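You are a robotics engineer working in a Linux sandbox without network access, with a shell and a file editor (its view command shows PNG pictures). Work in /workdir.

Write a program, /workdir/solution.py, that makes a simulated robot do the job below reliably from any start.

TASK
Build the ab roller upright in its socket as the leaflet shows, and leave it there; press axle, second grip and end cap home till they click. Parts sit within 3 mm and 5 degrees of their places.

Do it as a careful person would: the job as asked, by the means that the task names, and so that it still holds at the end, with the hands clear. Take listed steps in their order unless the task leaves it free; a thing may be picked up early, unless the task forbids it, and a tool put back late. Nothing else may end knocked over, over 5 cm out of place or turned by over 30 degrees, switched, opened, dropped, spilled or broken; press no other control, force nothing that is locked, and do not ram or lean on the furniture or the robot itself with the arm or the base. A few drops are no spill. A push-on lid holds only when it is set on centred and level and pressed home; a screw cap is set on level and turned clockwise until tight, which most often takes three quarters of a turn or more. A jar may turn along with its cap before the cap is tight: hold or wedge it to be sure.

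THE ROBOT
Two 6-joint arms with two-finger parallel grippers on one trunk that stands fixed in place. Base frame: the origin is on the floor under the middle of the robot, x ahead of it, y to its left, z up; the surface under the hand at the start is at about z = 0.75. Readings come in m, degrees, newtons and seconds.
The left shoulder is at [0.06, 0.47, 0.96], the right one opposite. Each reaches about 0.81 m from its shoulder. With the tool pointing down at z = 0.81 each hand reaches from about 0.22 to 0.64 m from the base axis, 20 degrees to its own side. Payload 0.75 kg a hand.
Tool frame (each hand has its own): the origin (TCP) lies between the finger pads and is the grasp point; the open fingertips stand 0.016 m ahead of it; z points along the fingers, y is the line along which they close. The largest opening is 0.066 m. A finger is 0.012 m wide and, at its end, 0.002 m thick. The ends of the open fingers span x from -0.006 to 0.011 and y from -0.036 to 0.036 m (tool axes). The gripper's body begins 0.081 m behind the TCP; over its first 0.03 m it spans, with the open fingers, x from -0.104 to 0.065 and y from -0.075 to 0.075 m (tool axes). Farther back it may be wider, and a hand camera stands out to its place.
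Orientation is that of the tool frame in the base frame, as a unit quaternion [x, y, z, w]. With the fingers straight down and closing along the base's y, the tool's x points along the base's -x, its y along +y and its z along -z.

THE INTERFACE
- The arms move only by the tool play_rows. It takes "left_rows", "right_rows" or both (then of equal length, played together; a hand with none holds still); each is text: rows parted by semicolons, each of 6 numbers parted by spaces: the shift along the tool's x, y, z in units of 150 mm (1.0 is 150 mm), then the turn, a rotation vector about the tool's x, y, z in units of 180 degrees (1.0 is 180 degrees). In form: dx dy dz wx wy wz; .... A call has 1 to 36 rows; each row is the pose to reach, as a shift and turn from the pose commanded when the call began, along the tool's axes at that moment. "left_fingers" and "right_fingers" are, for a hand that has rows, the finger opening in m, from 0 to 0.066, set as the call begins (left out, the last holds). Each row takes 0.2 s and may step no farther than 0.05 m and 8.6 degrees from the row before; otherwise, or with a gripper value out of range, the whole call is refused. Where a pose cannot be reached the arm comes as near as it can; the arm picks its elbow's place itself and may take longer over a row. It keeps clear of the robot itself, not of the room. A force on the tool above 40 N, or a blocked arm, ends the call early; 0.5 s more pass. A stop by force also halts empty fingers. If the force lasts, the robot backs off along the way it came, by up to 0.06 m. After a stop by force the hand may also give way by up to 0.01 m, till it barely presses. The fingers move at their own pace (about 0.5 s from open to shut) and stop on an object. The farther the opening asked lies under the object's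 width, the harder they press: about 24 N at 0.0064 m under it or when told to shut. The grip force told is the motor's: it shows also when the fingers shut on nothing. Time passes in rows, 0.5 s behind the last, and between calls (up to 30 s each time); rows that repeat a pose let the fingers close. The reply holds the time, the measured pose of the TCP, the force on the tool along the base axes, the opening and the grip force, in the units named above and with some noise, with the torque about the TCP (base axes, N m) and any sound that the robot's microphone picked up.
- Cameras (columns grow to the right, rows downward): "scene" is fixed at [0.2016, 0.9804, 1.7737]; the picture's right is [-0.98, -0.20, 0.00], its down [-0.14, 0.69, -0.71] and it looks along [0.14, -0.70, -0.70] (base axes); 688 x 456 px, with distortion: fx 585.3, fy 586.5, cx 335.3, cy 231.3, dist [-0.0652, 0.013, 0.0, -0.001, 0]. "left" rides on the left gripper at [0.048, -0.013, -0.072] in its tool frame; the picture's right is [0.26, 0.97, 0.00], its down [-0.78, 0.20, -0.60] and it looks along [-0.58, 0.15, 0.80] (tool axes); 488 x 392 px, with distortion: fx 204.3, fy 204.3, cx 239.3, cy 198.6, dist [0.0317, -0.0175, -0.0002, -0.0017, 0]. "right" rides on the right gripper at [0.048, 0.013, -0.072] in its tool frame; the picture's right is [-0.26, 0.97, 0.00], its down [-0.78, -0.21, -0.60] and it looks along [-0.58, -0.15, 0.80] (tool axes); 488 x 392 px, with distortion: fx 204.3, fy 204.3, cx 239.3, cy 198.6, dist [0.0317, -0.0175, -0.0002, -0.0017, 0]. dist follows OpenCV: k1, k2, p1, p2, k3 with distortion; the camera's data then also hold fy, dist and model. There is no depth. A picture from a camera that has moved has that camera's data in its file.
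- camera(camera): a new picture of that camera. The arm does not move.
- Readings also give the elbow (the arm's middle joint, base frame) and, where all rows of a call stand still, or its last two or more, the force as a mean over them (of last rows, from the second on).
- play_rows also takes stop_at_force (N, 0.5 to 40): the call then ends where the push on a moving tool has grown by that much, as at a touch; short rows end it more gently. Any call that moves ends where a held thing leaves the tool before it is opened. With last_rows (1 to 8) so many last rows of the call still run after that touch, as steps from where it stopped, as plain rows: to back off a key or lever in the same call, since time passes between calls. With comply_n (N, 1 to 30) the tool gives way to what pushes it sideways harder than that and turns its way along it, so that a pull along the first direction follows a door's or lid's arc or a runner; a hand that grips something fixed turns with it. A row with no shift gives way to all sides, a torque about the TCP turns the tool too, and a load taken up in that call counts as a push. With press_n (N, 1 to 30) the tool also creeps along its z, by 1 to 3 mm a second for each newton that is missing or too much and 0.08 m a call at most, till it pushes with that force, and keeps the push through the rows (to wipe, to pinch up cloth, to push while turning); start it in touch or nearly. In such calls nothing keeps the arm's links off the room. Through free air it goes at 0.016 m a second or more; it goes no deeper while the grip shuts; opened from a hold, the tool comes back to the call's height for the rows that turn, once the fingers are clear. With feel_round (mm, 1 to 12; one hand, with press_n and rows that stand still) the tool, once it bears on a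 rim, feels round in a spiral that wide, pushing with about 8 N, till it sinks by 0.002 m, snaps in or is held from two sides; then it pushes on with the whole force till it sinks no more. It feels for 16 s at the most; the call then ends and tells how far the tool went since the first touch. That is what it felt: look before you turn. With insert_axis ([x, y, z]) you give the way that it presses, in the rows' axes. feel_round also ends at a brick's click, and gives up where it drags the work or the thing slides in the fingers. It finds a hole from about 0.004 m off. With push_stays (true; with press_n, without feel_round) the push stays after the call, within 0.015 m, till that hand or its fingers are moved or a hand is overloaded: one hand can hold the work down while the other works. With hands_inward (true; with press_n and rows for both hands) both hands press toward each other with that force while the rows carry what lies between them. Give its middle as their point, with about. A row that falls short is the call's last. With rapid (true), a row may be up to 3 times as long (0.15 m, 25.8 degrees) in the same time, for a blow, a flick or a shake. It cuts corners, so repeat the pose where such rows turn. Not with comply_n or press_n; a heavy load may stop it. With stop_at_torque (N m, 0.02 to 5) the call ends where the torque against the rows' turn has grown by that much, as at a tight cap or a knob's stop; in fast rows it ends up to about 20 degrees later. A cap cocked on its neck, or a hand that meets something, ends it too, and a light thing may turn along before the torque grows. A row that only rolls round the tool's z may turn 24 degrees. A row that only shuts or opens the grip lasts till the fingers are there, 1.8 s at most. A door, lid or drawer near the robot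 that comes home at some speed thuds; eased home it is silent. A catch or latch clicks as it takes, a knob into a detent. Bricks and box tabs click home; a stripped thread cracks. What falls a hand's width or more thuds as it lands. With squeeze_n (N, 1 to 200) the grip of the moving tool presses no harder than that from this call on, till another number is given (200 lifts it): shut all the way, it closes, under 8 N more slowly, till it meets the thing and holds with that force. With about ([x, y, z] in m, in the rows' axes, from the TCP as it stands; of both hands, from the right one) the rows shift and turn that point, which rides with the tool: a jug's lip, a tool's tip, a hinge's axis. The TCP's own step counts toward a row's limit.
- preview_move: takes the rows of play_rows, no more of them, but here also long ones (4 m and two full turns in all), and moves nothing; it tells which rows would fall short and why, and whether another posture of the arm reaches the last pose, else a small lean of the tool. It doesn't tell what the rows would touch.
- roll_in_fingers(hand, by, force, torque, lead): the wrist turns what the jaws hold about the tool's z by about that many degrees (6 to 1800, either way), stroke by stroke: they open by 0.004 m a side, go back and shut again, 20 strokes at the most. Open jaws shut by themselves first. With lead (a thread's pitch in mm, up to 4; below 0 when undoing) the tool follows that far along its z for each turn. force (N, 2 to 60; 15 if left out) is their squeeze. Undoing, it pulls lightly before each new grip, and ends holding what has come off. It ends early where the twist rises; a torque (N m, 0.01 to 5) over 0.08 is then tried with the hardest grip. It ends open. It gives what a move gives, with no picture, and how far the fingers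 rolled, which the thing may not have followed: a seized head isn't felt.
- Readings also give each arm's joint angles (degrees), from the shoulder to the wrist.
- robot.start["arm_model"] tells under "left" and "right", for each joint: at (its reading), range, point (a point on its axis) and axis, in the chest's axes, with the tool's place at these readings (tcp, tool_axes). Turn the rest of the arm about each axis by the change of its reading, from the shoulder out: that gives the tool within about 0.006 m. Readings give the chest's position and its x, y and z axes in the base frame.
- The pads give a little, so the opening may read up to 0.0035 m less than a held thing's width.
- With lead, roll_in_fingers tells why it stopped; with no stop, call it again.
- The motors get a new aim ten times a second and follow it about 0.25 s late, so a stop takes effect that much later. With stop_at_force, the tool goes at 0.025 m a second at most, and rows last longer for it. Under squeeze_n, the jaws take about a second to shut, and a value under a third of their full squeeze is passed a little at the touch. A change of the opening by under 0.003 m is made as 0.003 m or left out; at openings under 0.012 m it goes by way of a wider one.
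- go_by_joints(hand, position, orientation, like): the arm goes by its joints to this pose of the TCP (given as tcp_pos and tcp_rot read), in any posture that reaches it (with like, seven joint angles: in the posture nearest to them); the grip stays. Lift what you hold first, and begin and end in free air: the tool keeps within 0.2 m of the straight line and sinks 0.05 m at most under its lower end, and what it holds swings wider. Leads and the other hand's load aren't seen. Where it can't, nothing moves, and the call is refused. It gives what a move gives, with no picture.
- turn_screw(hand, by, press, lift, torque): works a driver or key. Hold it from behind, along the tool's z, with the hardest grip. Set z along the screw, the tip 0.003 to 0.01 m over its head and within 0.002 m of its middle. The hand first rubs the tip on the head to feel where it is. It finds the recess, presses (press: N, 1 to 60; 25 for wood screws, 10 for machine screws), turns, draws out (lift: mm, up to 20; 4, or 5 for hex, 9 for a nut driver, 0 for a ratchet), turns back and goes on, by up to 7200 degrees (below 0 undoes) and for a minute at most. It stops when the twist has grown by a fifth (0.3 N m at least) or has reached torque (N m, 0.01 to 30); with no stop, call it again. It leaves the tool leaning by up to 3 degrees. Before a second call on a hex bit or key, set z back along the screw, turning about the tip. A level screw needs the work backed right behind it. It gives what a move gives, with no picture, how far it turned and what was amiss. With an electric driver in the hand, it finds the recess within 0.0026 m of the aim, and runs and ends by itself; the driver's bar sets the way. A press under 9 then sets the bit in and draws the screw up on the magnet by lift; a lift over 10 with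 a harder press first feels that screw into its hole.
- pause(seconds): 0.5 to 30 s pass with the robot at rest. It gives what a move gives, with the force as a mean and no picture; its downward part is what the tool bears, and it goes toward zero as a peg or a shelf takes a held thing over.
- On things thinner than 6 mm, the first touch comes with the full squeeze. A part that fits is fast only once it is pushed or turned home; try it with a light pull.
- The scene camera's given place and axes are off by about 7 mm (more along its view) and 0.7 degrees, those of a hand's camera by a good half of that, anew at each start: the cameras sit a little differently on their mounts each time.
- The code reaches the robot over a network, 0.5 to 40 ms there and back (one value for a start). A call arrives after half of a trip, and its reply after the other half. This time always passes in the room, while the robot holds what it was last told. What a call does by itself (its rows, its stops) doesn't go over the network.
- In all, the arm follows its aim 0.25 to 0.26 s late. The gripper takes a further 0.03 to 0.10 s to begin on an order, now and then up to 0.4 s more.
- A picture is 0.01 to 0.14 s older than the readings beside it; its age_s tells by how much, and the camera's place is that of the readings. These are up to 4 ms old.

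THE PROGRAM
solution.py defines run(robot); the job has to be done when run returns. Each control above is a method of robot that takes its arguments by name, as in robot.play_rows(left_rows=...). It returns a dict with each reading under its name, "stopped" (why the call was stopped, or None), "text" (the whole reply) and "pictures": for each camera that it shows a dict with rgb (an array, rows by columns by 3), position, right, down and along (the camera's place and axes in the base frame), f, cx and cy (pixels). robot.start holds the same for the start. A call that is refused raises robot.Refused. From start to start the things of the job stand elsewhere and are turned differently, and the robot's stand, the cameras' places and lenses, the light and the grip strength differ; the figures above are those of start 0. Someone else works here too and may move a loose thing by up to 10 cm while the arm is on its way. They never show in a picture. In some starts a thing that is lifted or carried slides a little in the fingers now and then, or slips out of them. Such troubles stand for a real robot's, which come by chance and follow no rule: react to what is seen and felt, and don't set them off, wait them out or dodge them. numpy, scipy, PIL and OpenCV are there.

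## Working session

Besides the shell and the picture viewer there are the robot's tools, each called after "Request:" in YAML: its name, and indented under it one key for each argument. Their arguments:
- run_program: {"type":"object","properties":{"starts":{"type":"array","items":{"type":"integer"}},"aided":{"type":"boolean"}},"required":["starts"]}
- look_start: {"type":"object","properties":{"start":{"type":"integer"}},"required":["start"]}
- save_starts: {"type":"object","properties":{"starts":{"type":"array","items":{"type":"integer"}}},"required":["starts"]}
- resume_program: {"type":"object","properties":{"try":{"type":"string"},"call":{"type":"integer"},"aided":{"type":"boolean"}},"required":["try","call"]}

Start 0 reads:
t: 0.0
left_tcp_pos: [0.33, 0.1252, 1.0484]
left_tcp_rot: [0.002, 1.0, 0.007, -0.005]
left_ft_force: [-0.7, 0.3, -0.2]
left_torque: [0.02, -0.01, -0.04]
left_opening: 0.0661
left_finger_force: 0.0
left_joint angles: [52.0, 16.5, 0.0, 70.3, 0.0, 94.3, 51.7]
left_elbow: [0.1479, 0.358, 1.231]
right_tcp_pos: [0.3144, -0.1607, 1.0812]
right_tcp_rot: [-0.002, 1.0, -0.006, -0.005]
right_ft_force: [0.4, 0.3, -0.1]
right_torque: [0.01, -0.02, 0.0]
right_opening: 0.0661
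right_finger_force: 0.0
right_joint angles: [50.5, 9.0, 0.0, 74.5, 0.0, 97.5, 50.3]
right_elbow: [0.1271, -0.388, 1.247]
chest position: [-0.0002, -0.0001, 0.96]
chest axes: [[1.0, 0.0, 0.0], [0.0, 1.0, 0.0], [0.0, 0.0, 1.0]]
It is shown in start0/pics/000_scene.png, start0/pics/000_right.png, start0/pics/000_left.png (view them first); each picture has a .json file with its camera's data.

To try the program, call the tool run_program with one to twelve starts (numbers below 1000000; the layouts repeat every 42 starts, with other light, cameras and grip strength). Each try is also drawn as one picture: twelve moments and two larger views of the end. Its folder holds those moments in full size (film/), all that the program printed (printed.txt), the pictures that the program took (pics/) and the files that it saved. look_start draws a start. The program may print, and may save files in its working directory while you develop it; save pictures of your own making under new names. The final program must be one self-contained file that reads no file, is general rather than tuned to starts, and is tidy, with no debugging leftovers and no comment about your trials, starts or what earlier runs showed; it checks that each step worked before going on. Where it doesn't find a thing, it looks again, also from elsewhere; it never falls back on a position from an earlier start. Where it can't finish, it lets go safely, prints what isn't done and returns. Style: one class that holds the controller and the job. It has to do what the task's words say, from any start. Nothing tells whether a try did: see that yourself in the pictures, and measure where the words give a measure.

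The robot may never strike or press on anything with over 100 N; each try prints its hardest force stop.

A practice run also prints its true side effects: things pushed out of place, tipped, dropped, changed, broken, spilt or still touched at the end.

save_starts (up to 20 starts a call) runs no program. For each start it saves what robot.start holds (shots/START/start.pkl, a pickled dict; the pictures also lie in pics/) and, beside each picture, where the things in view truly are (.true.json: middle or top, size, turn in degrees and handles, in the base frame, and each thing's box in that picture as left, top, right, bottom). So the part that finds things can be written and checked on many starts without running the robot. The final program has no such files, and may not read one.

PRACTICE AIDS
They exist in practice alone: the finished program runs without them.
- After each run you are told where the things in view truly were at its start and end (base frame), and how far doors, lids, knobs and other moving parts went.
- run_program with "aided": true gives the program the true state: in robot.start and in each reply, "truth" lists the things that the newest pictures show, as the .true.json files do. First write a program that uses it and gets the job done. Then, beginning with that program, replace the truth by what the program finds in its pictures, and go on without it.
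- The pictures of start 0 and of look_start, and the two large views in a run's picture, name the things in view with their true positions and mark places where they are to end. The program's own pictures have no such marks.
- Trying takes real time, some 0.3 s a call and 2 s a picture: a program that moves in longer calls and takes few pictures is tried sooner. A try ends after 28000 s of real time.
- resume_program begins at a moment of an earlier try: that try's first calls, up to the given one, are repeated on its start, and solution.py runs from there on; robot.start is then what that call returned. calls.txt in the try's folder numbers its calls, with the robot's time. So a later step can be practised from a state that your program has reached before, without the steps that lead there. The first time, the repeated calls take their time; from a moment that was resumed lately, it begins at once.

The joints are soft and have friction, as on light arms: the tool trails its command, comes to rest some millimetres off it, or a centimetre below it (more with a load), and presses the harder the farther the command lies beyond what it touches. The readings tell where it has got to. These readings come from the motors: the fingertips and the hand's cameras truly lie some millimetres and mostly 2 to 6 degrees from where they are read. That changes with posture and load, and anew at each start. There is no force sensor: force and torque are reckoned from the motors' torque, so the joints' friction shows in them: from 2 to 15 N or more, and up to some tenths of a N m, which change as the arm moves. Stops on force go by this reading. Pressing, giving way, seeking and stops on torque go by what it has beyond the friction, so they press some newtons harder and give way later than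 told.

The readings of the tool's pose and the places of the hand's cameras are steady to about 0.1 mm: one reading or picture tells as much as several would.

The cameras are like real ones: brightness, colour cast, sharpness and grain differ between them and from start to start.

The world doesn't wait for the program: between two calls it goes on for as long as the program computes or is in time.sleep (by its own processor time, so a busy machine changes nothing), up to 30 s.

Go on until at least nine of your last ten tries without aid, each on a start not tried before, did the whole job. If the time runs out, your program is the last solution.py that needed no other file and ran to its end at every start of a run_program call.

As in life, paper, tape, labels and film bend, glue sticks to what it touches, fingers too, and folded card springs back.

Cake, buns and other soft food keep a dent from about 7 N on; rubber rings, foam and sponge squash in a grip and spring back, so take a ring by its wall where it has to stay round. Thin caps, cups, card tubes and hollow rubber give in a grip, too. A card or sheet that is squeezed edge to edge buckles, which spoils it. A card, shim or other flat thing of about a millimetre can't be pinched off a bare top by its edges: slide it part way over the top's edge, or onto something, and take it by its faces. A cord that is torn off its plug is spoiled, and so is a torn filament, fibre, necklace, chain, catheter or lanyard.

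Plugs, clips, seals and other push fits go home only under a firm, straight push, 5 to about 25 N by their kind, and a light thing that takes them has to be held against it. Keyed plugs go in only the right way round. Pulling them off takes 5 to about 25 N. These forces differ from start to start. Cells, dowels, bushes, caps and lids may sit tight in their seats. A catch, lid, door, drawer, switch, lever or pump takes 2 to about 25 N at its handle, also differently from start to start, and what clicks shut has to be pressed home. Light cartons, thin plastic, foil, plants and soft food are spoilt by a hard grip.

```bash
cd /workdir; ls -laR . | head -50; for f in start0/pics/*.json; do echo $f; cat $f; echo; done; nproc; free -g; python3 -c "import cv2, scipy, numpy; print(cv2.__version__, scipy.__version__, numpy.__version__)"; pip list 2>/dev/null
```

```text
.:
total 16
drwxr-xr-x  4 agent agent 4096 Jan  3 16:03 .
drwxr-xr-x 22 root  root  4096 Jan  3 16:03 ..
drwxr-xr-x  2 agent agent 4096 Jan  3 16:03 pics
drwxr-xr-x  3 agent agent 4096 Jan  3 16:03 start0

./pics:
total 8
drwxr-xr-x 2 agent agent 4096 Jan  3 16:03 .
drwxr-xr-x 4 agent agent 4096 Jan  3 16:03 ..

./start0:
total 12
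drwxr-xr-x 3 agent agent 4096 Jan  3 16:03 .
drwxr-xr-x 4 agent agent 4096 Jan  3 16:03 ..
drwxr-xr-x 2 agent agent 4096 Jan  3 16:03 pics

./start0/pics:
total 1072
drwxr-xr-x 2 agent agent   4096 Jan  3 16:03 .
drwxr-xr-x 3 agent agent   4096 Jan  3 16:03 ..
-rw-r--r-- 1 agent agent    278 Jan  1  1970 000_left.json
-rw-r--r-- 1 agent agent 301562 Jan  1  1970 000_left.png
-rw-r--r-- 1 agent agent    279 Jan  1  1970 000_right.json
-rw-r--r-- 1 agent agent 256586 Jan  1  1970 000_right.png
-rw-r--r-- 1 agent agent    273 Jan  1  1970 000_scene.json
-rw-r--r-- 1 agent agent 515588 Jan  1  1970 000_scene.png
start0/pics/000_left.json
{"position": [0.2815, 0.1114, 1.1206], "right": [-0.2519, 0.9676, 0.0162], "down": [0.7833, 0.1941, 0.5906], "along": [0.5683, 0.1614, -0.8068], "f": 204.3, "cx": 239.3, "cy": 198.6, "fy": 204.3, "dist": [0.0317, -0.0175, -0.0002, -0.0017, 0], "model": "radial", "age_s": 0.023}
start0/pics/000_right.json
{"position": [0.2675, -0.1452, 1.1538], "right": [0.2528, 0.9674, -0.0162], "down": [0.7832, -0.1948, 0.5904], "along": [0.568, -0.1619, -0.807], "f": 204.3, "cx": 239.3, "cy": 198.6, "fy": 204.3, "dist": [0.0317, -0.0175, -0.0002, -0.0017, 0], "model": "radial", "age_s": 0.021}
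start0/pics/000_scene.json
{"position": [0.2016, 0.9804, 1.7737], "right": [-0.9797, -0.2004, 0.0], "down": [-0.1408, 0.6882, -0.7118], "along": [0.1427, -0.6973, -0.7024], "f": 585.3, "cx": 335.3, "cy": 231.3, "fy": 586.5, "dist": [-0.0652, 0.013, 0.0, -0.001, 0], "model": "radial", "age_s": 0.042}
2
               total        used        free      shared  buff/cache   available
Mem:               3           0           3           0           0           3
Swap:              0           0           0
4.12.0 1.16.1 2.3.5
```

View /workdir/start0/pics/000_scene.png

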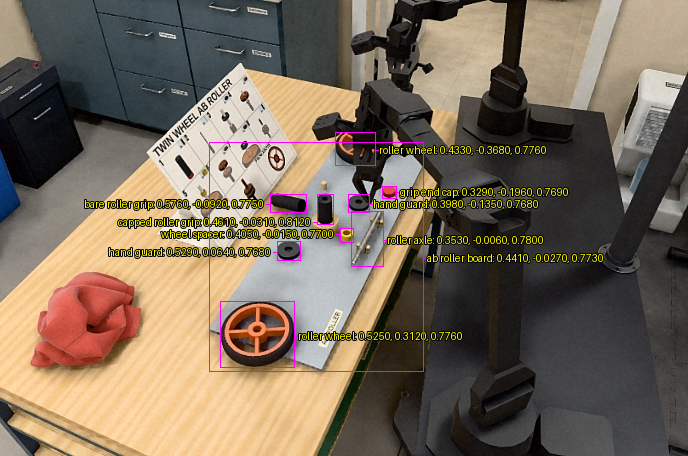

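View /workdir/start0/pics/000_right.png

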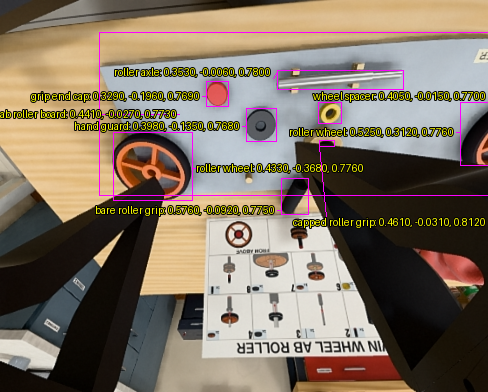

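View /workdir/start0/pics/000_left.png

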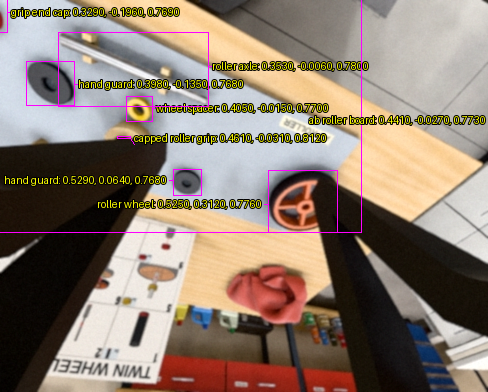

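Request:
save_starts:
  starts: [0,1,2,3,4,5,6,7,8,9,10,11,12,13,14,15,16,17,18,19]

```text
shots/0: start.pkl, pics/000_scene.true.json, pics/000_right.true.json, pics/000_left.true.json
shots/1: start.pkl, pics/000_scene.true.json, pics/000_right.true.json, pics/000_left.true.json
shots/2: start.pkl, pics/000_scene.true.json, pics/000_right.true.json, pics/000_left.true.json
shots/3: start.pkl, pics/000_scene.true.json, pics/000_right.true.json, pics/000_left.true.json
shots/4: start.pkl, pics/000_scene.true.json, pics/000_right.true.json, pics/000_left.true.json
shots/5: start.pkl, pics/000_scene.true.json, pics/000_right.true.json, pics/000_left.true.json
shots/6: start.pkl, pics/000_scene.true.json, pics/000_right.true.json, pics/000_left.true.json
shots/7: start.pkl, pics/000_scene.true.json, pics/000_right.true.json, pics/000_left.true.json
shots/8: start.pkl, pics/000_scene.true.json, pics/000_right.true.json, pics/000_left.true.json
shots/9: start.pkl, pics/000_scene.true.json, pics/000_right.true.json, pics/000_left.true.json
shots/10: start.pkl, pics/000_scene.true.json, pics/000_right.true.json, pics/000_left.true.json
shots/11: start.pkl, pics/000_scene.true.json, pics/000_right.true.json, pics/000_left.true.json
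shots/12: start.pkl, pics/000_scene.true.json, pics/000_right.true.json, pics/000_left.true.json
shots/13: start.pkl, pics/000_scene.true.json, pics/000_right.true.json, pics/000_left.true.json
shots/14: start.pkl, pics/000_scene.true.json, pics/000_right.true.json, pics/000_left.true.json
shots/15: start.pkl, pics/000_scene.true.json, pics/000_right.true.json, pics/000_left.true.json
shots/16: start.pkl, pics/000_scene.true.json, pics/000_right.true.json, pics/000_left.true.json
shots/17: start.pkl, pics/000_scene.true.json, pics/000_right.true.json, pics/000_left.true.json
shots/18: start.pkl, pics/000_scene.true.json, pics/000_right.true.json, pics/000_left.true.json
shots/19: start.pkl, pics/000_scene.true.json, pics/000_right.true.json, pics/000_left.true.json
```

Request:
look_start:
  start: 1

```text
t: 0.0
left_tcp_pos: [0.3386, 0.245, 1.0959]
left_tcp_rot: [0.0, 1.0, 0.004, -0.006]
left_ft_force: [0.0, 0.4, 0.0]
left_torque: [-0.04, -0.03, 0.01]
left_opening: 0.066
left_finger_force: 0.1
left_joint angles: [38.9, 0.7, 0.0, 82.3, 0.1, 97.9, 38.9]
left_elbow: [0.1089, 0.4301, 1.259]
right_tcp_pos: [0.2841, -0.0528, 1.0833]
right_tcp_rot: [-0.003, 1.0, -0.007, -0.003]
right_ft_force: [0.1, -0.1, 0.3]
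right_torque: [0.01, 0.0, 0.01]
right_opening: 0.066
right_finger_force: 0.1
right_joint angles: [61.7, 26.7, 0.0, 47.6, 0.1, 106.7, 61.4]
right_elbow: [0.149, -0.3051, 1.2008]
chest position: [0.0, -0.0001, 0.9601]
chest axes: [[1.0, 0.0001, 0.0], [-0.0001, 1.0, 0.0], [0.0, 0.0, 1.0]]
pictures: runs/002_start1/pics/000_scene.png, runs/002_start1/pics/000_right.png, runs/002_start1/pics/000_left.png
```

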